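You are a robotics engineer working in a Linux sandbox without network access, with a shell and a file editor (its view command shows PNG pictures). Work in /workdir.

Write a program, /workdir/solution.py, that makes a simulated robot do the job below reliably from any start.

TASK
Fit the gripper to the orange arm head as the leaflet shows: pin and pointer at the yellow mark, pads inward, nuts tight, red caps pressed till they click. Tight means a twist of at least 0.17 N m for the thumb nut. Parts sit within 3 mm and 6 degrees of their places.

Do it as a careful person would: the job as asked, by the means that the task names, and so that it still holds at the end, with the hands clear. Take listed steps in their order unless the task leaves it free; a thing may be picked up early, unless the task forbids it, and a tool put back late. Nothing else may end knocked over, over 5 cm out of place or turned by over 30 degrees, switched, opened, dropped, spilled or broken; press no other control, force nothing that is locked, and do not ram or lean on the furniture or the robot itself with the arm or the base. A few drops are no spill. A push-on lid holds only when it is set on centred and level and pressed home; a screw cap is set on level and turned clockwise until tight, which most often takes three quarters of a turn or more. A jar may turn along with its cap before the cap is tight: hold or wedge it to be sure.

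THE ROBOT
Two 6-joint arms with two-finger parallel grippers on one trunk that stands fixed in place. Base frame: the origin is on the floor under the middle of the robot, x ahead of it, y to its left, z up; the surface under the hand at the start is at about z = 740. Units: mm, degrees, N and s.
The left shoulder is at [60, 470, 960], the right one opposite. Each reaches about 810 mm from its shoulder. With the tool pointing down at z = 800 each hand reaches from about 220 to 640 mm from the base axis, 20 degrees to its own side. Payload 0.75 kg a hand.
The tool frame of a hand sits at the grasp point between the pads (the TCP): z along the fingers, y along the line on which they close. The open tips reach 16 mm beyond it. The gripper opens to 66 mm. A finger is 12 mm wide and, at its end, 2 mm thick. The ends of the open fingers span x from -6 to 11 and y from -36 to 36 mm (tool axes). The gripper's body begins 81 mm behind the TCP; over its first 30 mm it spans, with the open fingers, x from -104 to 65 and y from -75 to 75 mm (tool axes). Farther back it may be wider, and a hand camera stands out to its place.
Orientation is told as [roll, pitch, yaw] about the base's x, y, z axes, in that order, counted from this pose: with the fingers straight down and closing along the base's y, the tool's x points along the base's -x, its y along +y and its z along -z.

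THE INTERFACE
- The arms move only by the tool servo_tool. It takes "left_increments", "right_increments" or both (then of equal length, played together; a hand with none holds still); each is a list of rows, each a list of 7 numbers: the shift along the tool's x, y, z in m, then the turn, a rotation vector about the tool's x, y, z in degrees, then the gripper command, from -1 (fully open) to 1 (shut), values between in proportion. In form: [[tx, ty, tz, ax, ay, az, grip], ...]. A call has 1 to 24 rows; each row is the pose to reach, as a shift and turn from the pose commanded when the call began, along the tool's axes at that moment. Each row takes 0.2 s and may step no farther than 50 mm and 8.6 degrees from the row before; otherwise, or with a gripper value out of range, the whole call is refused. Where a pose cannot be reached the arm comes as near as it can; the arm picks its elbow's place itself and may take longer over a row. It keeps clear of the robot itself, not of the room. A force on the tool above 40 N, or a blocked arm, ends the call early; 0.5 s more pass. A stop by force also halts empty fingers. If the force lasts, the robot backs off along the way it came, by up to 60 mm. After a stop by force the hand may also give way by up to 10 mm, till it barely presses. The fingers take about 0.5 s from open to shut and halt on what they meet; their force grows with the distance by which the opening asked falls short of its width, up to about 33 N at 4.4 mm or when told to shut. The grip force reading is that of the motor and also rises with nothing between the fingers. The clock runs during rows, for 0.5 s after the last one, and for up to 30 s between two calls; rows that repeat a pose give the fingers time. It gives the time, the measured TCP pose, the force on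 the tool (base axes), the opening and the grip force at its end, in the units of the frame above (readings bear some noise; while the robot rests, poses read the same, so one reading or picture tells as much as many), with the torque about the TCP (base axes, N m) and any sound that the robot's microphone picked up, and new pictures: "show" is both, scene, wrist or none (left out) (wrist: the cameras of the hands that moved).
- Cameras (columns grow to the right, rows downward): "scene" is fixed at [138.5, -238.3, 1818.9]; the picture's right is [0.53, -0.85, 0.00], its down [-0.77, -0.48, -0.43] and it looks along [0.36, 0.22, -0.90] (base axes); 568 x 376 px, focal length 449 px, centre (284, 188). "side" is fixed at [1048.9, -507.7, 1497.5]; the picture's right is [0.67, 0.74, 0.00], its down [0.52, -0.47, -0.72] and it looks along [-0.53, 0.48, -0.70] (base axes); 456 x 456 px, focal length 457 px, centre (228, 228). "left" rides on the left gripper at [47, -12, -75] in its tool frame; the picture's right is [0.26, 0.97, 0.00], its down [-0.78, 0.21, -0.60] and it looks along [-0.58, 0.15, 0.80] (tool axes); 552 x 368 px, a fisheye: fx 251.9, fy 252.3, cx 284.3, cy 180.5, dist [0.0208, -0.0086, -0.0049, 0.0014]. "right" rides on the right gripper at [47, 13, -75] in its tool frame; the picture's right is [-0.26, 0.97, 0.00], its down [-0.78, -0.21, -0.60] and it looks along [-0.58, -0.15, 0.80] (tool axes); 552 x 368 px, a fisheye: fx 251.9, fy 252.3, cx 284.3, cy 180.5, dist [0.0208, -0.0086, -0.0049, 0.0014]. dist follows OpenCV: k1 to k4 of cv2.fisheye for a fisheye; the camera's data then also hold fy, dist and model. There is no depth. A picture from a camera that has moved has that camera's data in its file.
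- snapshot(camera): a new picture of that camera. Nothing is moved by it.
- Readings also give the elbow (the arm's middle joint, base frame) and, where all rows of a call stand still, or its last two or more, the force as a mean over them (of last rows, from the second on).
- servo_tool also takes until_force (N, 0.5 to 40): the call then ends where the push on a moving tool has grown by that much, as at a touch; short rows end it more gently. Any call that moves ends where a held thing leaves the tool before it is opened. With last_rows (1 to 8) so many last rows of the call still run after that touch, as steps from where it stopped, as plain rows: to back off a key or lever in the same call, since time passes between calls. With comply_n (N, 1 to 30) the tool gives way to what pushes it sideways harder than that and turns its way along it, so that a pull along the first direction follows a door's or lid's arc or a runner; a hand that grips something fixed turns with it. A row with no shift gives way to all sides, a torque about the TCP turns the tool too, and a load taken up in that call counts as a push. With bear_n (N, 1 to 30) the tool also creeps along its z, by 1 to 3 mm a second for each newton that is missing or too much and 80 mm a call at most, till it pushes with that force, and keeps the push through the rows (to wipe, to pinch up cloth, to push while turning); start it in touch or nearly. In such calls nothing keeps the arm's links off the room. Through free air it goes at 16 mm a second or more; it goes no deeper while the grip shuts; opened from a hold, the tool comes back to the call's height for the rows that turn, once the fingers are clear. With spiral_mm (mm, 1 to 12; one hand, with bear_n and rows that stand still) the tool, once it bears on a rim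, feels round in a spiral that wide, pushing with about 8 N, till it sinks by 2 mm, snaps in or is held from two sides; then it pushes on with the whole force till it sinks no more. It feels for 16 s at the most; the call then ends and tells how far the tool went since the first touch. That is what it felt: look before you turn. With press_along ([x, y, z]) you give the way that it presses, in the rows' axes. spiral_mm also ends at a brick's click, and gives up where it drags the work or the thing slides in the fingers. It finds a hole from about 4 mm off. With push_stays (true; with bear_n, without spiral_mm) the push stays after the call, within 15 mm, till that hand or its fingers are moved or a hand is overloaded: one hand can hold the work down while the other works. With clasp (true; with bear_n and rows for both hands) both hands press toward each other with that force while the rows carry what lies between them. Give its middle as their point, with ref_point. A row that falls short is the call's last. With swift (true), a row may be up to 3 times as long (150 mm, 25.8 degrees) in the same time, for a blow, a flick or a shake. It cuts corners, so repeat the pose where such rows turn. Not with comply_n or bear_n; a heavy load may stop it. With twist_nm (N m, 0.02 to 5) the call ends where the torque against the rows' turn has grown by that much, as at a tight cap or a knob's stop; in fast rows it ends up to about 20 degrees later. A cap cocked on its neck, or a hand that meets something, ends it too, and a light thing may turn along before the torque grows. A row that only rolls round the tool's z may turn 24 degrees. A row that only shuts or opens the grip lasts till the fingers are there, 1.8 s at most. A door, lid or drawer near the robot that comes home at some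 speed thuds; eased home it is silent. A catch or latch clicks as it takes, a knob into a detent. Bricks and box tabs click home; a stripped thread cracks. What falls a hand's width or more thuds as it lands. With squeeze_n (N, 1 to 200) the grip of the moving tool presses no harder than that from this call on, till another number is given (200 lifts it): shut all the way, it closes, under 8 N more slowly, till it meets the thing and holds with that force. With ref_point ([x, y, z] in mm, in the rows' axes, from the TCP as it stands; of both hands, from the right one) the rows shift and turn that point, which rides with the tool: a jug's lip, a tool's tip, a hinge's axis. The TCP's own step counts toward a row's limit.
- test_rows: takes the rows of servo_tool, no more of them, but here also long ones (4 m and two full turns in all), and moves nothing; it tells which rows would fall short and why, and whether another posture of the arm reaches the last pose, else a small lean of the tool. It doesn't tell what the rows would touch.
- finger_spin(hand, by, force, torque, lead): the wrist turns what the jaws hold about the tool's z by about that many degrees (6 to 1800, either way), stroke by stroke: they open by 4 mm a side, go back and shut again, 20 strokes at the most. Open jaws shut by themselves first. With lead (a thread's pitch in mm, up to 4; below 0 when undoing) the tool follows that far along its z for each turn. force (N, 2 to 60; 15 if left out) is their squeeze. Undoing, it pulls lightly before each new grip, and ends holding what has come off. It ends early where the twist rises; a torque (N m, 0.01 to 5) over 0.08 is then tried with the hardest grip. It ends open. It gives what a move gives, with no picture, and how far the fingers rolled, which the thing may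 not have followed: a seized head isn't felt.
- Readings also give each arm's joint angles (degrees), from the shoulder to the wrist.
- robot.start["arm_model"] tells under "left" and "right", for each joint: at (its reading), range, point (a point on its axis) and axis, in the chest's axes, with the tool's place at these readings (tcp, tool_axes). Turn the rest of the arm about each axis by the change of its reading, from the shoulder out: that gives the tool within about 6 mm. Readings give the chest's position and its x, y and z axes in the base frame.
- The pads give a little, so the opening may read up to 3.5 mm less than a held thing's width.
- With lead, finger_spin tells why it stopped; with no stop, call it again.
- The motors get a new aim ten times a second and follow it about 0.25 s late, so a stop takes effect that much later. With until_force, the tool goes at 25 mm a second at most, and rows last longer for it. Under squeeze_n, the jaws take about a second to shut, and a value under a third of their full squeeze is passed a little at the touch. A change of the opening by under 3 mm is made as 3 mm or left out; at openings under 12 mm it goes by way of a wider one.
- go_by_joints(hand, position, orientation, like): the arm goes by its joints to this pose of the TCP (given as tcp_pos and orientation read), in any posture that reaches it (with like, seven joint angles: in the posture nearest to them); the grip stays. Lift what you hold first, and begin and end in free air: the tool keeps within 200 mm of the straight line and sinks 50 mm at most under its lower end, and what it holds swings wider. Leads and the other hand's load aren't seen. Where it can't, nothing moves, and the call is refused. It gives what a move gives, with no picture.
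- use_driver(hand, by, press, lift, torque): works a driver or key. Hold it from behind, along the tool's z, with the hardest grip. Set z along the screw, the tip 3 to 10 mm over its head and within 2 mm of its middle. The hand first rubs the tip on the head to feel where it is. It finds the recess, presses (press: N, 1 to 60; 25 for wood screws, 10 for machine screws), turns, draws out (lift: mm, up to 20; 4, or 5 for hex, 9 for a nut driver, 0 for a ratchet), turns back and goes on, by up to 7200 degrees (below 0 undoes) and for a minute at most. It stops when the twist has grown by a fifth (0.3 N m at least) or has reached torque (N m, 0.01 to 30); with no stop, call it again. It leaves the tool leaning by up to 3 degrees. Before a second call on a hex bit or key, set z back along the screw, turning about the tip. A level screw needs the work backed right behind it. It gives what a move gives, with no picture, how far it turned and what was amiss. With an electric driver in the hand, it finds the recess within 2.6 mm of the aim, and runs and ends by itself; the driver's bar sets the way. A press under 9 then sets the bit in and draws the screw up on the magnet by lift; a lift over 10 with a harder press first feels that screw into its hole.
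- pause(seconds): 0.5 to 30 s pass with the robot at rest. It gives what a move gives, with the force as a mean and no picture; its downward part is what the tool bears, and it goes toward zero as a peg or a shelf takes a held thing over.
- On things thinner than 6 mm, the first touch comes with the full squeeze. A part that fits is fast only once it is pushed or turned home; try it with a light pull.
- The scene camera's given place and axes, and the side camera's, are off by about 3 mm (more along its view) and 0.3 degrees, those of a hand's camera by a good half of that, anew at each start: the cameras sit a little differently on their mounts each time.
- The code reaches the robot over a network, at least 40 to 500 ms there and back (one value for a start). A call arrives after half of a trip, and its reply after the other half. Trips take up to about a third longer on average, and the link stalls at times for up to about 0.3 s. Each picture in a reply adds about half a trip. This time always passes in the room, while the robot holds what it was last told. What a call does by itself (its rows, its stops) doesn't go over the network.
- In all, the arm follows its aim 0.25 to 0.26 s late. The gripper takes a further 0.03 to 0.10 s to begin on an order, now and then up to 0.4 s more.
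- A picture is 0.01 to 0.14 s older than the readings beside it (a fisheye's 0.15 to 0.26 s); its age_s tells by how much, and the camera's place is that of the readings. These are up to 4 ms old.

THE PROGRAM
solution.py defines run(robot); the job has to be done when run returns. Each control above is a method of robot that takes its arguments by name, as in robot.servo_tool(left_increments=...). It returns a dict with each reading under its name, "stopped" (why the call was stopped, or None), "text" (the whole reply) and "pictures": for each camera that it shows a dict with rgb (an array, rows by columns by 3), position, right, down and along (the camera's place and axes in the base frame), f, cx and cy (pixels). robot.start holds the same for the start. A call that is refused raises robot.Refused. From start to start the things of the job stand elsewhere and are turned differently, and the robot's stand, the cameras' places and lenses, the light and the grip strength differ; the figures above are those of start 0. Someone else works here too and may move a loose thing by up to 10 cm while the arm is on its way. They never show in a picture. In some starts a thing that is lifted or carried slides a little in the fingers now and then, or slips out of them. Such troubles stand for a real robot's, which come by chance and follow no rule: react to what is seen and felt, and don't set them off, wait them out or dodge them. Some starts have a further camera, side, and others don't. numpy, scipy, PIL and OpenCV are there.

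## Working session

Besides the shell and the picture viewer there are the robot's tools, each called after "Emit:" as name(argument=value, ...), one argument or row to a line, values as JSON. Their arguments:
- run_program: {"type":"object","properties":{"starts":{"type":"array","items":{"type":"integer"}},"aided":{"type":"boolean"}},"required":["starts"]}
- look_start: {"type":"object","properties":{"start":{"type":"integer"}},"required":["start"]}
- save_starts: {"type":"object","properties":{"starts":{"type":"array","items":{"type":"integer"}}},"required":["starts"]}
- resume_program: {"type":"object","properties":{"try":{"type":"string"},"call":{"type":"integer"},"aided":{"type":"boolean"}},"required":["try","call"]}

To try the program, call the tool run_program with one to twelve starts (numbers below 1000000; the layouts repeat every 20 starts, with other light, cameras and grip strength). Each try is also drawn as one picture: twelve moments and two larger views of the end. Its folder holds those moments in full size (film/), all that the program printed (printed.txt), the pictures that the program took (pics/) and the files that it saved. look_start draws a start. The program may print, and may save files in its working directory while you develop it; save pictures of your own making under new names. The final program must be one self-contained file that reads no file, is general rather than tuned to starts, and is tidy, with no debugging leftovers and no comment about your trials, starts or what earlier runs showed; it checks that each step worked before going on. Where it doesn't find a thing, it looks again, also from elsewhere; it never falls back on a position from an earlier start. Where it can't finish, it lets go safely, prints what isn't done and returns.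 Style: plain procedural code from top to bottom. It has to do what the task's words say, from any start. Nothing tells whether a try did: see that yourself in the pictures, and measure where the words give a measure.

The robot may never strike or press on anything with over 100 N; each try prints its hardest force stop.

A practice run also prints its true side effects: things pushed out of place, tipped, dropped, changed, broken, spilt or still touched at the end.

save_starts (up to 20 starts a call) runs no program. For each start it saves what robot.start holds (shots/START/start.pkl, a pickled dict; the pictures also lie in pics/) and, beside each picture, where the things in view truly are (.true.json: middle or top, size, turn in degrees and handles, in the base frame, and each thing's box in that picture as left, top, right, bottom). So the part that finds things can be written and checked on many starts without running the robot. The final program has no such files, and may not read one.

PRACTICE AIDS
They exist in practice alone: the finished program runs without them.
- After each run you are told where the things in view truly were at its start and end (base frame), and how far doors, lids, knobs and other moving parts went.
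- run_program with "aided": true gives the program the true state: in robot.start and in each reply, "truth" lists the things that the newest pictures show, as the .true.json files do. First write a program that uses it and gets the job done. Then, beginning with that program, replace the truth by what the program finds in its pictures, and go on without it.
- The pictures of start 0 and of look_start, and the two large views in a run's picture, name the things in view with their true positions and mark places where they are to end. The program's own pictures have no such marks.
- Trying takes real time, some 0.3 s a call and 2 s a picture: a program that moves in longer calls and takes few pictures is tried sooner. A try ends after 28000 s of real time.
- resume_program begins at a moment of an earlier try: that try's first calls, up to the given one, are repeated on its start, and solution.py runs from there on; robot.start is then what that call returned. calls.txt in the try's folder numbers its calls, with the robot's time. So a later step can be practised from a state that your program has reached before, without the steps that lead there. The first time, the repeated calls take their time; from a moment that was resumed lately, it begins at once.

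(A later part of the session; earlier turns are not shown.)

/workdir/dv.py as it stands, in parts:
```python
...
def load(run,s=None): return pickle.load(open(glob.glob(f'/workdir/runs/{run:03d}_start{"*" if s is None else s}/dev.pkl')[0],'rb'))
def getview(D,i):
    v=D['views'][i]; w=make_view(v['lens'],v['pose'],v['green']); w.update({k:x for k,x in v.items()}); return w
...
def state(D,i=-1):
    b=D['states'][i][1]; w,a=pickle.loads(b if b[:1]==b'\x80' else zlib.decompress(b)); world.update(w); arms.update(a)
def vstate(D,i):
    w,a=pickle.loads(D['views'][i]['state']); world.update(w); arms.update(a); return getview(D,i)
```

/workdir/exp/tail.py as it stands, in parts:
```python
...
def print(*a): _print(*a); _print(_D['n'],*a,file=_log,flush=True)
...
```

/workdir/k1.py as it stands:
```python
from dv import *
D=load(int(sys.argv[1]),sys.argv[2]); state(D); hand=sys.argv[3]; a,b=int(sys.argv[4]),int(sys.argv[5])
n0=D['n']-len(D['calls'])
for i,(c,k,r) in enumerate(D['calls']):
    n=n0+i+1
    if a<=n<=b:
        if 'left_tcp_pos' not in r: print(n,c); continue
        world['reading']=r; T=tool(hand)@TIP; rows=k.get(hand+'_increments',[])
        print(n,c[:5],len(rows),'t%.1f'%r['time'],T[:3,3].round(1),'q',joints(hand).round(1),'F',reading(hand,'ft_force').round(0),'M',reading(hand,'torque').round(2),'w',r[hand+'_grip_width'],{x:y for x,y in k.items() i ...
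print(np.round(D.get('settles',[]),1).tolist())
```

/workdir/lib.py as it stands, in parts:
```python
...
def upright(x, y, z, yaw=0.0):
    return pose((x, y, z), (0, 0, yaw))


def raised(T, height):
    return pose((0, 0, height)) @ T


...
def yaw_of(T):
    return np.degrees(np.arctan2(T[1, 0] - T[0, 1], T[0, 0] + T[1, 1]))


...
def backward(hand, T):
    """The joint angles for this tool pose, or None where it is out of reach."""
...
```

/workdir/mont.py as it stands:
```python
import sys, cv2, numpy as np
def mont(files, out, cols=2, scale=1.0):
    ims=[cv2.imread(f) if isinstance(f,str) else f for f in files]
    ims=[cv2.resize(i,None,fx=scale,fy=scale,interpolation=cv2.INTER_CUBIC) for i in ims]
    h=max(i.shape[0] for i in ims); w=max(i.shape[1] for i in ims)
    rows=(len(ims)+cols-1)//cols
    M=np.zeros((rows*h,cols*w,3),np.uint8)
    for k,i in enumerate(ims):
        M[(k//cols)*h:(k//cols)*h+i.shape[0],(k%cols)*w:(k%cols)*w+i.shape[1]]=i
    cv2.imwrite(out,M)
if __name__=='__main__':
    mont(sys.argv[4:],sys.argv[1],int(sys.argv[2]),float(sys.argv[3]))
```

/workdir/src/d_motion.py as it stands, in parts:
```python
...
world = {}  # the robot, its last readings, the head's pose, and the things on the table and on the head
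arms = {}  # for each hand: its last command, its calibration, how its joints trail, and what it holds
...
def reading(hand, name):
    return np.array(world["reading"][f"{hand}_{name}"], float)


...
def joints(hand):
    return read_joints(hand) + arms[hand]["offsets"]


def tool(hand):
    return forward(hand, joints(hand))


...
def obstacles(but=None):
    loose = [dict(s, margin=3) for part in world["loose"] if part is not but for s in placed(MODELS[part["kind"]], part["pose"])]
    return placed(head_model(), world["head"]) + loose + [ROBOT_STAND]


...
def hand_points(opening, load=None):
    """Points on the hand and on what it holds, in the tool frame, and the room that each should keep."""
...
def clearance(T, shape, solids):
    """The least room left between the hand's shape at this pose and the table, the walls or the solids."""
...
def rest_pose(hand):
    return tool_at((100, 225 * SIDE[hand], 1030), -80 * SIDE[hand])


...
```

View /workdir/view/a.png

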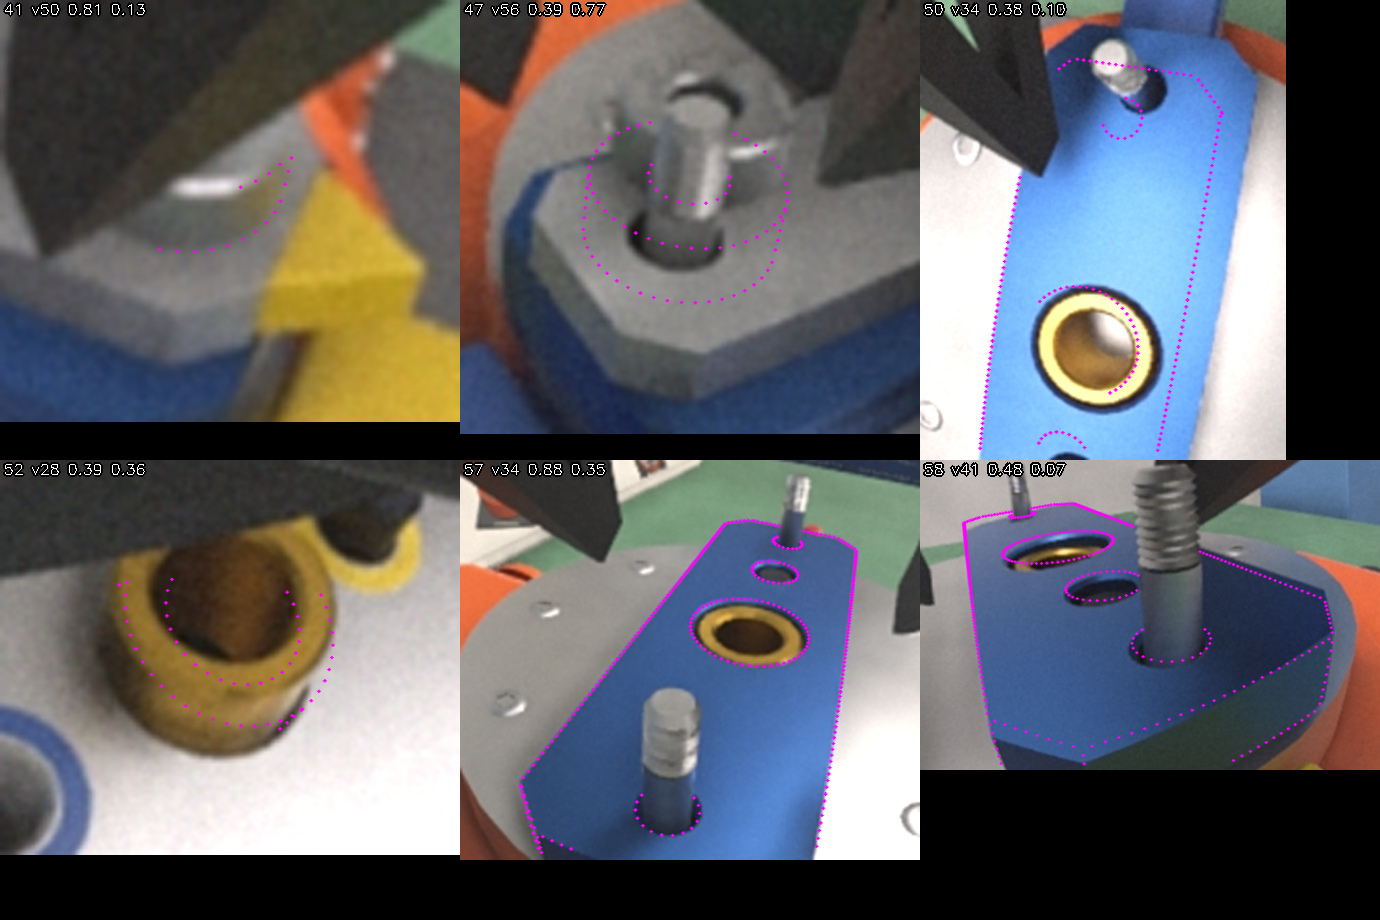

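```bash
cd /workdir && tail -14 runs/020_start44/log.txt | cut -c1-220; echo; grep -B8 -A8 "not between" runs/020_start51/log.txt | cut -c1-220; echo; grep -B16 -A1 "locate v56" runs/020_start47/log.txt | cut -c1-220; echo ---- slides; grep -H "load v" runs/020_*/log.txt | awk '{s=$0; gsub(/.*wide [0-9.]*\) \[/,"",s); gsub(/\].*/,"",s); n=split(s,a," "); if (a[1]^2+a[3]^2>6 || a[5]^2>16) print}' | cut -c10-200
```

```text
 72 load v19 f0.89 (tight 0.89 wide 0.98) [-0.4  0.5 -0.5 -0.   0.   0. ] w10.6 t0.4 TRUE 412 217 782 y142 t1
 74   [st] stopped in row 16 (left hand): the held thing left the tool; the commanded pose is now the measured one
74 Trying again: the left arm was stopped: stopped in row 16 (left hand): the held thing left the tool; the commanded pose is now the measured one
 83 note_parts v20 wa0.75(292,133) pl0.75(420,410)
 83 note_parts v21 ri0.80(458,253) pl0.77(420,411) wa0.74(347,-82)
 83 note_parts v22 ri0.73(458,253) bo0.65(632,230)
 94 note_parts v23 wa0.73(346,-82) pi0.40(494,194)
 94 note_parts v24 nu0.78(554,-131) fi0.69(480,-250) wa0.67(346,-82) ca0.58(507,-308)
 94 note_parts v25 nu0.79(554,-131) nu0.78(598,-219) fi0.70(480,-250) ca0.59(622,-171) ca0.57(507,-308) pi0.43(692,131)
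94 Trying again: no hand can take and fit the pin
94 Trying again: no hand can take and fit the pin
94 Trying again: no hand can take and fit the pin
94 Not done: pin, ring, plate, body, washer, washer, nut, nut, finger, finger, cap, cap (no hand can take and fit the pin)
96 calls 96 views 26 cpu 75 time 226.8 settle [1.   1.27]

 107 load v27 f0.79 (tight 0.79 wide 0.79) [-0.3  0.1  0.4  0.   0.  -0. ] w26.6 t0.3 TRUE 490 120 839 y117 t0
 107 measure_head f0.85 [ 0.3 -0.   0.1  0.2  0.   0.1]
 110 measure_head f0.89 [ 0.1  0.1 -0.1  0.1 -0.2 -0.1]
 110 locate v28 0.86 [ 0.  -0.1 -0.9  0.1  0.  -0. ]TRUE 490 120 839 y117 t0
 114 note_parts v29 pl0.73(390,459)
 114 choose ==== plate <390.8 459.8 740.4 y90.5 t0.0> left lean8 cost0.6  t230
 117 part v30 0.92 [ 0.1  0.5  0.2  0.   0.  -0. ]
 123   [st] stopped in row 5 (left hand): the held thing left the tool; the commanded pose is now the measured one
124 Trying again: the plate is not between the fingers
 133 note_parts v32 pl0.72(391,460)
 133 note_parts v33 fi0.64(661,-50)
 133 note_parts v34 nu0.78(442,-75) bo0.71(528,353) fi0.66(661,-50)
 136 note_parts v35 pl0.74(390,460)
 136 choose ==== plate <390.7 460.4 740.5 y91.1 t0.0> left lean8 cost0.6  t283
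 139 part v36 0.93 [ 0.2  0.6  0.1 -0.   0.  -0. ]
 145 load v37 f0.91 (tight 0.91 wide 0.92) [-0.1  1.7  0.1  0.1  0.1  0. ] w49.7 t0.1 TRUE 385 463 775 y92 t0
 150 load v38 f0.91 (tight 0.91 wide 0.91) [ 0.1  0.   0.1 -0.  -0.1  0.1] w49.7 t0.6 TRUE 490 123 889 y-90 t1

 230 bear 4 N t1.9 [ 0.1  0.3 -1.2  0.1 -0.1  0. ] F[ -7.6 -12.4   6.7]TRUE 328 -83 748 y37 t21
 237 note_parts v51 wa0.86(326,-84) nu0.81(472,-226) fi0.80(348,-300) fi0.79(415,-179) ca0.59(520,-214)
 237 choose ==== washer <326.8 -84.4 740.1 y-0.0 t0.0> left lean24 cost0.7  t456
 240 part v52 0.85 [ 0.1 -0.2  0.3 -0.  -0.  -0. ]
 249 load v53 f0.93 (tight 0.93 wide 0.93) [ 0.3  0.6 -0.7 -0.  -0.   0. ] w20.9 t0.2 TRUE 328 -84 775 y39 t0
 254 load v54 f0.81 (tight 0.81 wide 0.82) [ 0.1 -0.1 -0.2 -0.  -0.   0. ] w20.9 t0.1 TRUE 491 31 888 y69 t0
 254 measure_head f0.77 [ 0.3 -0.7  0.3  0.4  0.3 -0.2]
 259 lower 14.0 -> 17.3 xy[1.3 0.6]
 260 bear 5 N t1.9 [ 1.5 -1.5 -0.  -0.4 -0.4  0. ] F[0.8 0.1 6.2]TRUE 494 28 882 y69 t0
 261   [st] stopped in row 6 (left hand): it sank and bears again, or is held from two sides; the commanded pose is now th
 261 bear 12 N t6.5 [ 3.5 -5.2 -8.3 -1.4 -1.3 -0. ] F[ 3.4 -3.2 -0.3]the left : [3.2, -4.9, -8.3]TRUE 497 23 877 y56 t49
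 262 bear 12 N t18.5 [ 5.7 -4.1 -7.  -1.9 -2.2 -0.4] F[ 5.3 -6.8  9.9]the left : [1.8, 0.0, -0.8]TRUE 503 19 870 y57 t42
 263 load v55 f0.35 (tight 0.35 wide 0.46) [ 0.3  1.  -0.1  0.  -0.  -0. ] w20.4 t5.5 TRUE 503 19 870 y57 t42
 263 measure_head f0.72 [ 0.4 -1.1 -0.1  0.3  0.1 -0.3]
 264   [short] n: row 1 (row 1: the arm can't take that pose from this posture; short by 0.0 mm and 3.0 degrees)
 266 measure_head f0.79 [-0.3 -0.3 -0.6  0.2  0.  -0. ]
 266 locate v56 0.56 [ 0.   0.  -1.1 -0.  -0.   0. ]TRUE 502 20 864 y63 t0
 271 note_parts v57 nu0.87(473,-225) ca0.76(575,-344) ca0.74(520,-211)
---- slides
start40/log.txt: 156 load v39 f0.95 (tight 0.56 wide 0.95) [-0.3  0.  -0.1 -0.3 -4.2 -0.1] w49.4 t0.7 TRUE 491 20 846 y-90 t0
start43/log.txt: 100 load v25 f0.94 (tight 0.94 wide 0.94) [ 0.5 -0.2  2.4  0.   0.1 -0. ] w26.8 t0.2 TRUE 365 -90 777 y-111 t1
start43/log.txt: 167 load v38 f0.79 (tight 0.32 wide 0.79) [ 0.7 -0.2  4.9  0.3 -0.5  0.1] w41.6 t0.5 TRUE 440 63 914 y-90 t1
start47/log.txt: 223 load v49 f0.82 (tight 0.63 wide 0.82) [ -4.4  -0.1   2.3   0.1 -20.8   0. ] w20.6 t20.7 TRUE 389 -395 774 y-7 t0
start47/log.txt: 629 load v79 f0.93 (tight 0.64 wide 0.93) [ 1.1  0.3 -2.2  0.2 -4.4 -0.9] w12.0 t4.0 TRUE 524 -28 928 y-94 t3
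start51/log.txt: 203 load v49 f0.88 (tight 0.61 wide 0.88) [-3.   0.7  4.1 -0.  -0.6  0. ] w20.2 t0.7 TRUE 423 -152 773 y-135 t1
start51/log.txt: 767 load v112 f1.00 (tight 0.44 wide 1.00) [ -1.1  -0.1  -3.6  -0.1 -14.8   0.1] w16.9 t14.7 TRUE 450 116 945 y-72 t15
start53/log.txt: 89 load v21 f0.97 (tight 0.68 wide 0.97) [-0.2 -0.2  2.  -0.2  6.6 -0.1] w10.5 t6.4 TRUE 541 -69 854 y155 t7
start53/log.txt: 108 load v23 f0.94 (tight 0.63 wide 0.94) [ 1.4 -0.7 -2.8  0.3  6.2  0.1] w10.5 t6.0 TRUE 541 -66 869 y157 t1
start53/log.txt: 152 load v29 f0.91 (tight 0.76 wide 0.91) [ 0.7 -0.5  0.7  0.6 10.2  0.4] w10.4 t10.6 TRUE 542 -66 863 y-178 t1
```

```bash
cd /workdir && grep -v "sight_head\|note_parts" runs/020_start53/log.txt | cut -c1-200 | tail -72; echo; grep -v "sight_head" runs/020_start57/log.txt | cut -c1-200 | tail -34 | head -16
```

```text
 3 find_head 0.51 <539.0 -24.1 840.0 y0.1 t0.0>
 57 choose ==== pin <346.6 58.8 740.0 y0.0 t0.0> right lean-36 cost2.7  t122
 62 part v18 0.67 [ 0.6 -1.2 -0.   0.   0.   0. ]
 69 load v19 f0.91 (tight 0.91 wide 1.00) [ 0.8  0.4  0.4 -0.   0.  -0. ] w10.4 t0.1 TRUE 349 59 782 y-79 t0
 75 load v20 f0.89 (tight 0.89 wide 0.90) [ 0.1 -0.2 -0.3  0.  -0.   0. ] w10.5 t0.3 TRUE 542 -66 859 y158 t0
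 75 measure_head f0.97 [-1.2 -1.1 -0.5 -0.2 -0.3 -0.1]
 78 lower 11.5 -> 16.0 xy[-0.3  0. ]
 79 bear 5 N t1.9 [ 0.5  0.7 -0.1 -0.  -0.3  0.1] F[-4.4 -5.   7.2]TRUE 542 -67 852 y158 t1
 80   [st] stopped in row 6 (right hand): it sank and bears again, or is held from two sides; the commanded pose is now t
 80 bear 12 N t9.8 [-6.1  3.2 -9.2  0.2 -1.5  0.1] F[-1.8 -1.9  1. ]the right : [-6.5, 2.8, -9.4]TRUE 537 -64 847 y155 t18
 81 bear 12 N t17.8 [ 3.3 -1.3 -3.8  0.5 -1.9 -1.4] F[ 2.7 -1.1  8.7]the right : [2.9, -1.1, -4.3]TRUE 539 -65 843 y155 t6
 82 bear 12 N t16.9 [ 1.   0.5 -0.3 -0.5  0.6  1.8] F[4.2 4.5 8.4]the right : [0.8, 0.2, 0.0]TRUE 540 -65 843 y156 t3
 89 load v21 f0.97 (tight 0.68 wide 0.97) [-0.2 -0.2  2.  -0.2  6.6 -0.1] w10.5 t6.4 TRUE 541 -69 854 y155 t7
 89 measure_head f0.94 [-1.  -0.8 -0.8 -0.3 -0.4 -0. ]
 94 load v22 f0.92 (tight 0.92 wide 0.97) [-0.  -0.   0.2 -0.   0.  -0. ] w10.5 t0.5 TRUE 540 -65 862 y155 t3
 94 measure_head f0.92 [-1.  -0.8 -0.6 -0.2 -0.1 -0.2]
 99 lower 11.5 -> 12.3 xy[-0.4  1.1]
 100 bear 5 N t1.8 [ 2.   1.4 -1.2  0.2 -0.8  0.1] F[0.3 0.1 7.1]TRUE 543 -67 852 y155 t2
 101 bear 12 N t16.9 [ 3.1  3.5 -2.1  1.1 -1.2  1.8] F[ 5.4  7.6 10.3]the right : [2.7, 2.7, -2.4]TRUE 546 -63 852 y156 t2
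 102 bear 12 N t16.9 [ 3.3  1.1 -3.  -0.9  0.7 -1. ] F[-1.1 -1.5  8.6]the right : [3.4, 1.5, -2.8]TRUE 548 -62 853 y157 t2
 108 load v23 f0.94 (tight 0.63 wide 0.94) [ 1.4 -0.7 -2.8  0.3  6.2  0.1] w10.5 t6.0 TRUE 541 -66 869 y157 t1
 108 measure_head f0.92 [-0.9 -0.9 -0.5 -0.2 -0.2 -0.1]
 111 load v24 f0.89 (tight 0.89 wide 0.93) [ 0.   0.  -0.2  0.  -0.   0. ] w10.5 t0.9 TRUE 540 -67 864 y157 t5
 111 measure_head f0.94 [-0.9 -1.3 -1.1 -0.3 -0.1 -0.1]
 113 lower 11.5 -> 12.6 xy[ 0.4 -2.2]
 114 bear 5 N t1.9 [ 1.1  1.1 -9.7 -0.  -0.5  0. ] F[-1.3  2.  10.5]TRUE 541 -65 845 y157 t5
 115 bear 12 N t17.1 [-3.1  1.7 -0.1 -0.8 -1.9 -1.2] F[ 4.5 -1.  11.6]the right : [-3.6, 1.5, -0.2]TRUE 539 -64 846 y154 t11
 116 bear 12 N t16.9 [-1.6 -0.8  0.   0.8 -0.6  4.4] F[ 2.4 -1.1 12.2]the right : [-1.9, -1.6, 0.0]TRUE 538 -65 846 y156 t16
117 Trying again: the pin does not go into its seat
 120 load v25 f0.72 (tight 0.72 wide 0.77) [-2.2 -0.  -0.9  0.   0.   0. ] w10.5 t2.2 TRUE 361 -239 773 y19 t17
 123 lower 2.0 -> 3.2 xy[-1.5 -0.1]
 124 bear 4 N t1.8 [ 0.3  0.3 -8.7 -0.  -0.  -0. ] F[-3.9 -4.1  5.8]TRUE 370 -242 753 y19 t15
 129 choose ==== pin <362.9 -243.6 740.0 y0.0 t0.0> right lean-36 cost2.3  t341
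 134 part v27 0.73 [-0.5 -0.4 -0.1 -0.  -0.   0. ]
 144 load v28 f0.93 (tight 0.93 wide 0.97) [-0.7  0.  -0.1 -0.   0.  -0. ] w10.4 t0.3 TRUE 364 -246 782 y18 t1
 152 load v29 f0.91 (tight 0.76 wide 0.91) [ 0.7 -0.5  0.7  0.6 10.2  0.4] w10.4 t10.6 TRUE 542 -66 863 y-178 t1
 152 measure_head f0.96 [-1.  -0.2 -0.3 -0.1 -0.3  0.1]
 156 load v30 f0.92 (tight 0.92 wide 0.92) [0.1 0.1 0.1 0.  0.  0. ] w10.4 t0.9 TRUE 537 -66 859 y-178 t10
 156 measure_head f0.93 [-1.  -0.9 -0.3 -0.3 -0.2 -0.1]
 158 lower 11.5 -> 14.2 xy[-0.3 -0.6]
 159 bear 5 N t1.9 [ 2.4  1.2 -7.1  0.2 -0.3 -0. ] F[-3.3 -4.   4.6]TRUE 541 -65 846 y-179 t10
 160   [st] stopped in row 6 (right hand): it sank and bears again, or is held from two sides; the commanded pose is now t
 160 bear 12 N t8.2 [-1.7  0.8 -7.5  0.6 -1.8  0.3] F[-2.4 -1.5  2.1]the right : [-2.1, 0.3, -7.7]TRUE 540 -65 839 y178 t3
 161 load v31 f0.70 (tight 0.70 wide 0.81) [ 0.2 -0.9  0.2 -0.   0.  -0. ] w10.5 t2.5 TRUE 540 -65 839 y178 t3
 161 measure_head f0.88 [-0.8 -0.8 -0.7 -0.1 -0.2 -0.1]
 164 measure_head f0.88 [-1.1 -0.4 -0.1 -0.2 -0.2 -0. ]
 164 locate v32 0.70 [-0.   0.1  1.7 -0.  -0.  -0. ]TRUE 540 -65 838 y178 t0
 168 choose ==== ring <388.8 -69.1 739.7 y0.0 t0.0> right lean24 cost1.3  t413
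 171 part v34 0.91 [ 1.3 -0.6 -1.   0.   0.   0. ]
 180 load v35 f0.96 (tight 0.96 wide 0.96) [-0.6 -0.1  0.3 -0.   0.   0. ] w26.7 t0.4 TRUE 392 -72 778 y-128 t1
 186 load v36 f0.88 (tight 0.88 wide 0.86) [ 0.1 -0.1  0.  -0.   0.1  0. ] w26.7 t0.1 TRUE 540 -30 861 y-83 t0
 186 measure_head f0.86 [ 0.2 -0.1 -0.2 -0.1  0.1  0. ]
 191 lower 10.5 -> 11.7 xy[1.  0.1]
 192 bear 5 N t1.9 [  1.    0.4 -13.    0.1  -0.1  -0.1] F[-1.3 -1.5  7.3]TRUE 540 -30 839 y-84 t0
 193 load v37 f0.71 (tight 0.71 wide 0.72) [-0.1 -0.1  0.2 -0.   0.   0. ] w26.7 t0.1 TRUE 540 -30 839 y-84 t0
 193 measure_head f0.85 [ 0.4 -0.2 -0.2 -0.   0.   0.2]
 196 measure_head f0.87 [ 0.  -0.5 -0.1 -0.1  0.1  0.1]
 196 locate v38 0.91 [ 0.1  0.1 -1.  -0.2  0.2  0. ]TRUE 540 -30 839 y-84 t0
 201 choose ==== plate <438.7 193.2 740.3 y96.8 t0.0> left lean0 cost9.2 RELAY<430.0 280.0 740.0 y120.0 t0.0> t469
 205 part v40 0.93 [-0.4  0.1 -0.   0.   0.   0. ]
 214 load v41 f0.92 (tight 0.92 wide 0.92) [-0.2  0.3 -0.4  0.  -0.   0. ] w49.5 t0.4 TRUE 441 195 773 y98 t0
 216 load v42 f0.92 (tight 0.92 wide 0.92) [-0.  0.  0.  0. -0. -0.] w49.5 t0.3 TRUE 434 284 767 y121 t0
 219 lower 2.0 -> 2.3 xy[0.3 0.8]
 220 bear 4 N t1.9 [-0.1  0.3 -2.1  0.   0.   0. ] F[-0.9  0.4  7. ]TRUE 433 281 746 y121 t0
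222 Trying again: the left hand has no clear way
222 Trying again: the left hand has no clear way
222 Trying again: the left hand has no clear way
222 Trying again: the left hand has no clear way
222 Not done: plate, body, washer, washer, nut, nut, finger, finger, cap, cap (the left hand has no clear way)
224 calls 224 views 43 cpu 74 time 512.0 settle [2.26 1.04]

 164 note_parts v37 
 167 note_parts v38 
 170 note_parts v39 
 173 note_parts v40 
173 Trying again: the body was not seen from close by
 176 note_parts v41 
 179 note_parts v42 
 182 note_parts v43 
 185 note_parts v44 
 188 note_parts v45 
 191 note_parts v46 
191 Trying again: the body was not seen from close by
 194 note_parts v47 
 197 note_parts v48 
 200 note_parts v49 
 203 note_parts v50 
```

```bash
cd /workdir && python k1.py 20 50 left 139 146 | cut -c1-220 | head -8; python k1.py 20 58 right 175 182 | cut -c1-220 | head -8;  python - <<'E'
from dv import *
D=load(20,58)
for n in (177,179,180): print(D['calls'][n-1][1]); print(D['calls'][n-1][2]['text'][:700])
E
grep -B22 -A12 "not tight" runs/020_start47/log.txt | cut -c1-160
```

```text
139 servo 4 t244.6 [488.1  19.4 879.1] q [ 40.   47.5  51.1  19.7  66.6 124.3] F [-0.  0. -0.] M [0.07 0.05 0.  ] w 49.6 {}  
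140 servo 6 t246.4 [488.9  18.7 867.1] q [ 40.   47.9  52.8  20.   64.2 123.3] F [-1.  1.  3.] M [-0.13  0.12 -0.12] w 49.6 {'bear_n': 5}  
141 servo 6 t250.0 [488.7  17.8 844.2] q [ 40.2  49.6  53.9  20.2  61.8 122.8] F [-0.  0.  2.] M [-0.15  0.1  -0.08] w 49.6 {'bear_n': 12, 'spiral_mm': 2.5} stopped in row 6 (left hand): it sank an 
142 servo 6 t267.4 [488.7  19.  842.8] q [ 39.3  50.3  53.3  22.6  62.8 118.4] F [-10.  -0.  10.] M [-0.17  0.13  0.28] w 49.8 {'bear_n': 12, 'spiral_mm': 2.5}  
143 snapshot
144 servo 3 t269.6 [488.9  17.7 843.3] q [ 39.3  50.2  53.4  22.9  62.4 118.4] F [ 4. -2.  0.] M [0.08 0.03 0.04] w 56.8 {}  SHORT
145 servo 8 t271.8 [512.5  68.2 862. ] q [ 33.8  47.   55.7  23.4  66.4 114. ] F [ 9. -5. -0.] M [-0.11  0.13 -0.07] w 56.8 {}  
146 snapshot
175 servo 4 t318.9 [533.8 -82.  881.2] q [ 27.1  43.   66.3  47.3  57.4 -84.6] F [ 1.  2. -1.] M [-0.01  0.09  0.06] w 49.3 {}  
176 servo 6 t320.7 [534.3 -81.7 863.8] q [ 27.1  44.5  67.1  48.4  55.8 -86.7] F [1. 1. 0.] M [-0.06  0.07 -0.01] w 49.3 {'bear_n': 5}  
177 servo 6 t339.1 [534.  -80.7 843.7] q [ 26.6  46.   69.7  53.8  53.1 -93. ] F [ 6. -2.  5.] M [ 0.11  0.01 -0.47] w 49.3 {'bear_n': 12, 'spiral_mm': 2.5}  
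178 snapshot
179 servo 3 t341.4 [534.2 -81.1 843.9] q [ 26.6  46.   69.8  53.8  53.1 -93.1] F [-2. -1.  0.] M [ 0.01  0.02 -0.01] w 57.4 {}  SHORT
180 servo 8 t343.4 [529.1 -89.3 851.8] q [ 26.6  41.4  77.5  57.3  47.6 -96.9] F [-2. -1.  0.] M [-0.01 -0.06 -0.12] w 65.5 {} stopped in row 7 (right hand): the force 
181 snapshot
182 servo 24 t349.5 [ 100.1 -223.1 1035.4] q [ 81.6 -20.4 112.5  -1.   86.9   1.3] F [1. 3. 1.] M [0.05 0.05 0.05] w 57.0 {}  
{'right_increments': [[0.0, 2.2737367544323206e-16, 0.0, -6.030017740032757e-16, 3.60515603730905e-15, -3.9067434599294933e-16, 1.0], [0.0, 2.2737367544323206e-16, -1.1368683772161603e-16, -6.030017740032757e-16, 3.60515603730905e-15, -3.9067434599294933e-16, 1.0], [0.0, 2.2737367544323206e-16, 0.0, -6.030017740032757e-16, 3.60515603730905e-15, -3.9067434599294933e-16, 1.0], [0.0, 2.2737367544323206e-16, -1.1368683772161603e-16, -6.030017740032757e-16, 3.60515603730905e-15, -3.9067434599294933e-16, 1.0], [0.0, 2.2737367544323206e-16, 0.0, -6.030017740032757e-16, 3.60515603730905e-15, -3.9067434599294933e-16, 1.0], [0.0, 2.2737367544323206e-16, -1.1368683772161603e-16, -6.030017740032757e-16, 3.60515603730905e-15, -3.9067434599294933e-16, 1.0]], 'bear_n': 12, 'press_along': [0.6969328538429965, 0.0013968893432747614, 0.7171350262917151], 'spiral_mm': 2.5}
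time: 339.1
left_tcp_pos: [100.7, 221.5, 1041.3]
left_orientation: [-0.1, 0.9, -80.0]
left_ft_force: [0.1, 0.3, -0.7]
left_mean force: [0.06, 0.31, 0.06]
left_torque: [0.01, 0.02, 0.02]
left_grip_width: 57.4
left_grip_force: 0.1
left_joint angles: [80.6, -19.5, 0.0, 113.7, 0.1, 86.8, 0.5]
left_elbow: [53.0, 514.1, 1263.1]
right_tcp_pos: [544.3, -90.7, 864.7]
right_orientation: [0.7, -48.5, 85.2]
right_ft_force: [6.5, -1.5, 4.8]
right_mean force: [2.71, -1.73, 6.88]
right_torque: [0.11, 0.01, -0.47]
right_grip_width: 49.3
right_grip_force: 32.7
right_joint angles: [25.9, 45.8, 0.0, 69.8, 56.0, 51.6, -91.3]
right_elbow: [291.0, -357.9, 1127.1]
right joints allow a turn about the tool's z of: [
{'right_increments': [[-2.2737367544323206e-16, 0.0, 0.0, -1.1108549731631474e-16, 3.706912973916365e-15, -1.4445586454727489e-16, -0.7272727272727273], [-1.1368683772161603e-16, 0.0, 0.0, -1.1108549731631474e-16, 3.706912973916365e-15, -1.4445586454727489e-16, -0.7272727272727273], [-2.2737367544323206e-16, 0.0, 0.0, -1.1108549731631474e-16, 3.706912973916365e-15, -1.4445586454727489e-16, -0.7272727272727273]]}
time: 341.4
left_tcp_pos: [100.7, 221.5, 1041.3]
left_orientation: [-0.1, 0.9, -80.0]
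left_ft_force: [-0.5, 0.1, -0.4]
left_mean force: [0.25, 0.43, 0.29]
left_torque: [0.01, -0.03, 0.0]
left_grip_width: 57.4
left_grip_force: 0.1
left_joint angles: [80.6, -19.5, 0.0, 113.7, 0.1, 86.8, 0.5]
left_elbow: [53.0, 514.1, 1263.1]
right_tcp_pos: [544.5, -91.1, 864.9]
right_orientation: [0.7, -48.5, 85.2]
right_ft_force: [-2.3, -1.2, 0.5]
right_mean force: [-1.3, -0.94, 0.11]
right_torque: [0.01, 0.02, -0.01]
right_grip_width: 57.4
right_grip_force: 0.0
right_joint angles: [25.8, 45.8, 0.0, 69.8, 56.0, 51.6, -91.4]
right_elbow: [291.0, -357.9, 1127.1]
right hand out of reach, approached as far as the
{'right_increments': [[-0.00011148612911335931, -0.0007409504843271862, -0.009833958598580352, 0.17618335976594426, 0.19451698580855853, 0.011292199686103958, -0.7272727272727273], [-0.000990573732045732, -0.0008386176781139057, -0.015428203634796547, 0.1760373229059791, 0.19955561320236764, -0.002098392060945499, -0.7272727272727273], [-0.001874609722243008, -0.0009350505325294307, -0.021021784869367822, 0.17583038242642993, 0.20380023290996177, 0.1640629413806275, -0.7272727272727273], [-0.0027635069324229563, -0.0010302838753727883, -0.02661471392839735, 0.17493812310719503, 0.20783109625921797, 0.14977255613360171, -0.7272727272727273], [-0.0036571787530389204, -0.0011243493312068722, -0.032207002551188225, 0.17368332140807397, 0.21139824755358866, 0.1350256158514869, -0.7272727272727273], [-0.004555538991434219, -0.0012172756095918658, -0.037798662538277884, 0.17207485784993445, 0.21452809741680537, 0.11981744938099916, -0.7272727272727273], [-0.00545850175543626, -0.0013090887602926387, -0.04338970570079186, 0.1701210976656897, 0.21724677803069026, 0.10414327805245457, -0.7272727272727273], [-0.006365981358997942, -0.0013998123993499121, -0.04898014381115513, 0.16782994827910022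, 0.2195801766552148, 0.08799826320941621, -0.7272727272727273]]}
time: 343.4
left_tcp_pos: [100.7, 221.4, 1041.3]
left_orientation: [-0.1, 0.9, -80.0]
left_ft_force: [-0.2, 0.6, 0.1]
left_torque: [0.01, -0.01, -0.03]
left_grip_width: 57.4
left_grip_force: 0.1
left_joint angles: [80.6, -19.5, 0.0, 113.7, 0.1, 86.8, 0.5]
left_elbow: [53.0, 514.1, 1263.1]
right_tcp_pos: [538.6, -100.4, 872.3]
right_orientation: [-2.7, -49.2, 84.5]
right_ft_force: [-2.5, -1.2, 0.3]
right_torque: [-0.01, -0.06, -0.12]
right_grip_width: 65.5
right_grip_force: 3.4
right_joint angles: [25.8, 41.2, 0.0, 77.5, 59.5, 46.1, -95.2]
right_elbow: [277.9, -365.0, 1146.9]
right joints allow a turn about the tool's z of: [270.0, -80.0]
chest position: [-0.1, 0.2, 960.0]
chest axes: [[1.0, 
 341 turn 176 Mz0.05 w22.8 TRUE 490 -90 883 y-88 t0
 346 turn 176 Mz0.08 w23.0 TRUE 490 -90 883 y95 t0
 351 turn 16 Mz0.06 w23.2 TRUE 490 -90 883 y79 t0
 352 turn 160 Mz0.09 w23.2 TRUE 490 -90 882 y-81 t0
 356 turn 16 Mz0.08 w23.2 TRUE 490 -90 882 y-96 t0
 357 turn 160 Mz0.07 w23.2 TRUE 490 -90 882 y105 t0
 361 turn 16 Mz0.10 w23.2 TRUE 490 -90 882 y90 t0
 362 turn 160 Mz0.09 w23.1 TRUE 490 -90 881 y-69 t0
 366 turn 16 Mz0.12 w22.8 TRUE 490 -90 881 y-83 t0
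 367 turn 160 Mz0.38 w23.2 TRUE 490 -90 881 y-111 t0
 371 turn 16 Mz0.28 w22.8 TRUE 490 -90 881 y-111 t0
 372 turn 160 Mz0.40 w23.1 TRUE 490 -90 881 y-112 t0
 376 turn 16 Mz0.15 w23.0 TRUE 490 -90 881 y-113 t0
 377 turn 160 Mz0.42 w23.0 TRUE 490 -90 881 y-114 t0
 381 turn 16 Mz0.13 w23.0 TRUE 490 -90 881 y-114 t0
 382 turn 160 Mz0.42 w23.0 TRUE 490 -90 881 y-115 t0
 387 turn 16 Mz0.13 w23.0 TRUE 490 -90 881 y-115 t0
 388 turn 160 Mz0.41 w23.0 TRUE 490 -90 881 y-116 t0
 392 turn 16 Mz0.20 w23.0 TRUE 490 -90 881 y-117 t0
 393 turn 160 Mz0.36 w23.0 TRUE 490 -90 881 y-117 t0
 396 measure_head f0.79 [-0.1  0.7  0.9 -0.5 -0.1  0.2]
 396 locate v65 0.86 [-0.1 -0.1  0.4  0.  -0.   0. ]TRUE 490 -90 881 y-117 t0
396 Trying again: the nut is not tight
 396 longest_stroke left 16 lean 38
 396 longest_stroke right 176 lean 0
 399 measure_head f0.69 [ 0.   0.2  0.9 -0.7  0.3  0.1]
 399 locate v66 0.82 [-0.1 -0.2 -1.   0.1 -0.   0. ]TRUE 490 -90 881 y-117 t0
 404 turn 16 Mz0.22 w23.1 TRUE 490 -90 881 y-118 t0
 405 turn 160 Mz0.35 w23.0 TRUE 490 -90 881 y-118 t0
 409   [st] stopped in row 4 (right hand): the torque grew by the amount asked; the commanded pose is now the measured one
 409 turn 16 Mz-0.21 w23.2 TRUE 490 -90 881 y-118 t0
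 410 turn 16 Mz0.13 w23.0 TRUE 490 -90 881 y-118 t0
 415 turn 16 Mz0.21 w23.2 TRUE 490 -90 881 y-119 t0
 416 turn 160 Mz0.27 w22.8 TRUE 490 -90 881 y-119 t0
 421   [st] stopped in row 4 (right hand): the torque grew by the amount asked; the commanded pose is now the measured one
```

```bash
cd /workdir && cat > r1.py <<'E'
from dv import *
D=load(20,53); state(D); v=vstate(D,42); arms['left']['load']=None
world['reading']=[c[2] for c in D['calls'] if 'left_tcp_pos' in c[2]][-1]
world['loose'].append(dict(kind='plate',pose=upright(430,280,740,120),sure=.7))
T=tool('left'); print(T,joints('left'),reading('left','grip_width'))
so=obstacles(); sh=hand_points(reading('left','grip_width'))
for z in (0,20,40,80,160): print(z,clearance(raised(T,z),sh,so),backward('left',raised(T,z)))
print(clearance(rest_pose('left'),sh,so),backward('left',rest_pose('left')))
for c in D['calls'][-4:]: print(c[0],c[2]['text'][:200])
D=load(20,57); ims=[]
for i in (14,15,16,35,36,37):
    v=vstate(D,min(i,len(D['views'])-1)) if i>20 else getview(D,i); ims.append(cv2.resize(v['lens']['rgb'][::-1,::-1,::-1],None,fx=.85,fy=.85))
print([(p['kind'],p['pose'][:2,3],yaw_of(p['pose']),p['sure']) for p in world['loose']])
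cv2.imwrite('view/a.png',np.vstack([np.hstack(ims[:3]),np.hstack(ims[3:])]))
E
python r1.py; grep "note_parts" runs/020_start57/log.txt | head -14
```

```text
[[  -0.15    0.99    0.03  105.01]
 [   0.99    0.15    0.02  221.47]
 [   0.02    0.03   -1.   1043.01]
 [   0.      0.      0.      1.  ]] [ 81.24 -19.41 113.25  -1.91  87.11   0.2 ] 57.5
0 286.5175777389561 [ 81.24 -19.41 113.25  -1.91  87.11   0.2 ]
20 306.5175777389561 [ 81.24 -19.54 109.53  -1.91  90.95   0.07]
40 326.5175777389561 [ 81.24 -19.42 105.6   -1.92  94.75  -0.05]
80 366.5175777389561 [ 81.24 -18.43  97.04  -1.95 102.32  -0.31]
160 446.5175777389561 [ 81.24 -13.31  76.14  -2.16 118.1   -0.91]
290.0 [ 80.71 -19.93 113.18  -0.    86.75   0.71]
servo_tool time: 501.5
left_tcp_pos: [435.9, 275.9, 758.6]
left_orientation: [-0.8, -1.2, -56.8]
left_ft_force: [-0.2, 0.0, 1.6]
left_mean force: [-0.16, 0.01, 2.86]
left_torque: [0.03, 0.08, -0.04]
left_grip_wi
servo_tool time: 503.8
left_tcp_pos: [432.5, 278.0, 798.9]
left_orientation: [-1.4, -0.3, -56.7]
left_ft_force: [-0.2, -0.7, -2.5]
left_torque: [0.06, 0.04, -0.06]
left_grip_width: 57.5
left_grip_force: 0.1
left
servo_tool time: 511.1
left_tcp_pos: [96.6, 214.7, 1047.1]
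left_orientation: [-2.0, -0.6, -77.5]
left_ft_force: [1.8, -4.0, 1.0]
left_torque: [-0.04, -0.01, -0.06]
left_grip_width: 57.5
left_grip_force: 0.1
left
go_by_joints time: 512.0
left_tcp_pos: [101.9, 219.6, 1044.5]
left_orientation: [-0.2, 0.3, -79.3]
left_ft_force: [-0.6, -1.0, 1.1]
left_torque: [-0.09, 0.02, 0.05]
left_grip_width: 57.5
left_grip_force: 0.1
left_
[('washer', array([391.18, 202.92]), np.float64(-7.033132364687484e-09), np.float64(0.8494389995235767)), ('finger', array([ 371.42, -375.  ]), np.float64(-90.96027504721432), np.float64(0.7831224974551411)), ('nut', array([ 332.43, -125.02]), np.float64(-1.6780400640532352e-09), np.float64(0.7713237799208363)), ('washer', array([308.89,  85.22]), np.float64(3.5286735568368857e-11), np.float64(0.7462745642675239)), ('nut', array([332.67, -74.49]), np.float64(-1.0227320534867297e-09), np.float64(0.743464054809915)), ('body', array([718.93, 285.24]), np.float64(147.12300332427623), np.float64(0.698105021181317)), ('finger', array([ 358.  , -216.39]), np.float64(-60.59184026019588), np.float64(0.6840987448543195)), ('cap', array([ 496.66, -299.71]), np.float64(-6.979623940568738e-10), np.float64(0.59113034730481)), ('cap', array([ 504.92, -217.26]), np.float64(1.4869654209103478e-11), np.float64(0.5834238254590549))]
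 55 note_parts v6 wa0.79(392,203) wa0.77(311,85) ri0.76(319,189) nu0.75(335,-73) pl0.75(508,252) nu0.74(334,-124) pi0.69(430,405)
 55 note_parts v7 pl0.79(507,252) wa0.73(392,203) pi0.70(429,405) bo0.69(718,284)
 55 note_parts v8 pl0.74(507,253) pi0.73(429,406) bo0.70(718,285)
 55 note_parts v14 nu0.78(334,-74) nu0.77(332,-125) fi0.71(358,-218) ca0.62(498,-302) ca0.59(506,-220) fi0.57(372,-376)
 55 note_parts v15 fi0.78(371,-375) fi0.68(358,-216) ca0.59(497,-300) ca0.58(506,-218)
 55 note_parts v16 ca0.59(496,-299) ca0.58(504,-217)
 60 note_parts v17 pi0.76(428,402) wa0.69(389,197) pl0.69(505,248)
 94 note_parts v23 wa0.85(391,202) wa0.81(308,85) nu0.74(332,-74) ri0.74(317,189)
 122 note_parts v29 wa0.75(308,85) pl0.64(505,248)
 158 note_parts v35 
 161 note_parts v36 
 164 note_parts v37 
 167 note_parts v38 
 170 note_parts v39 
```

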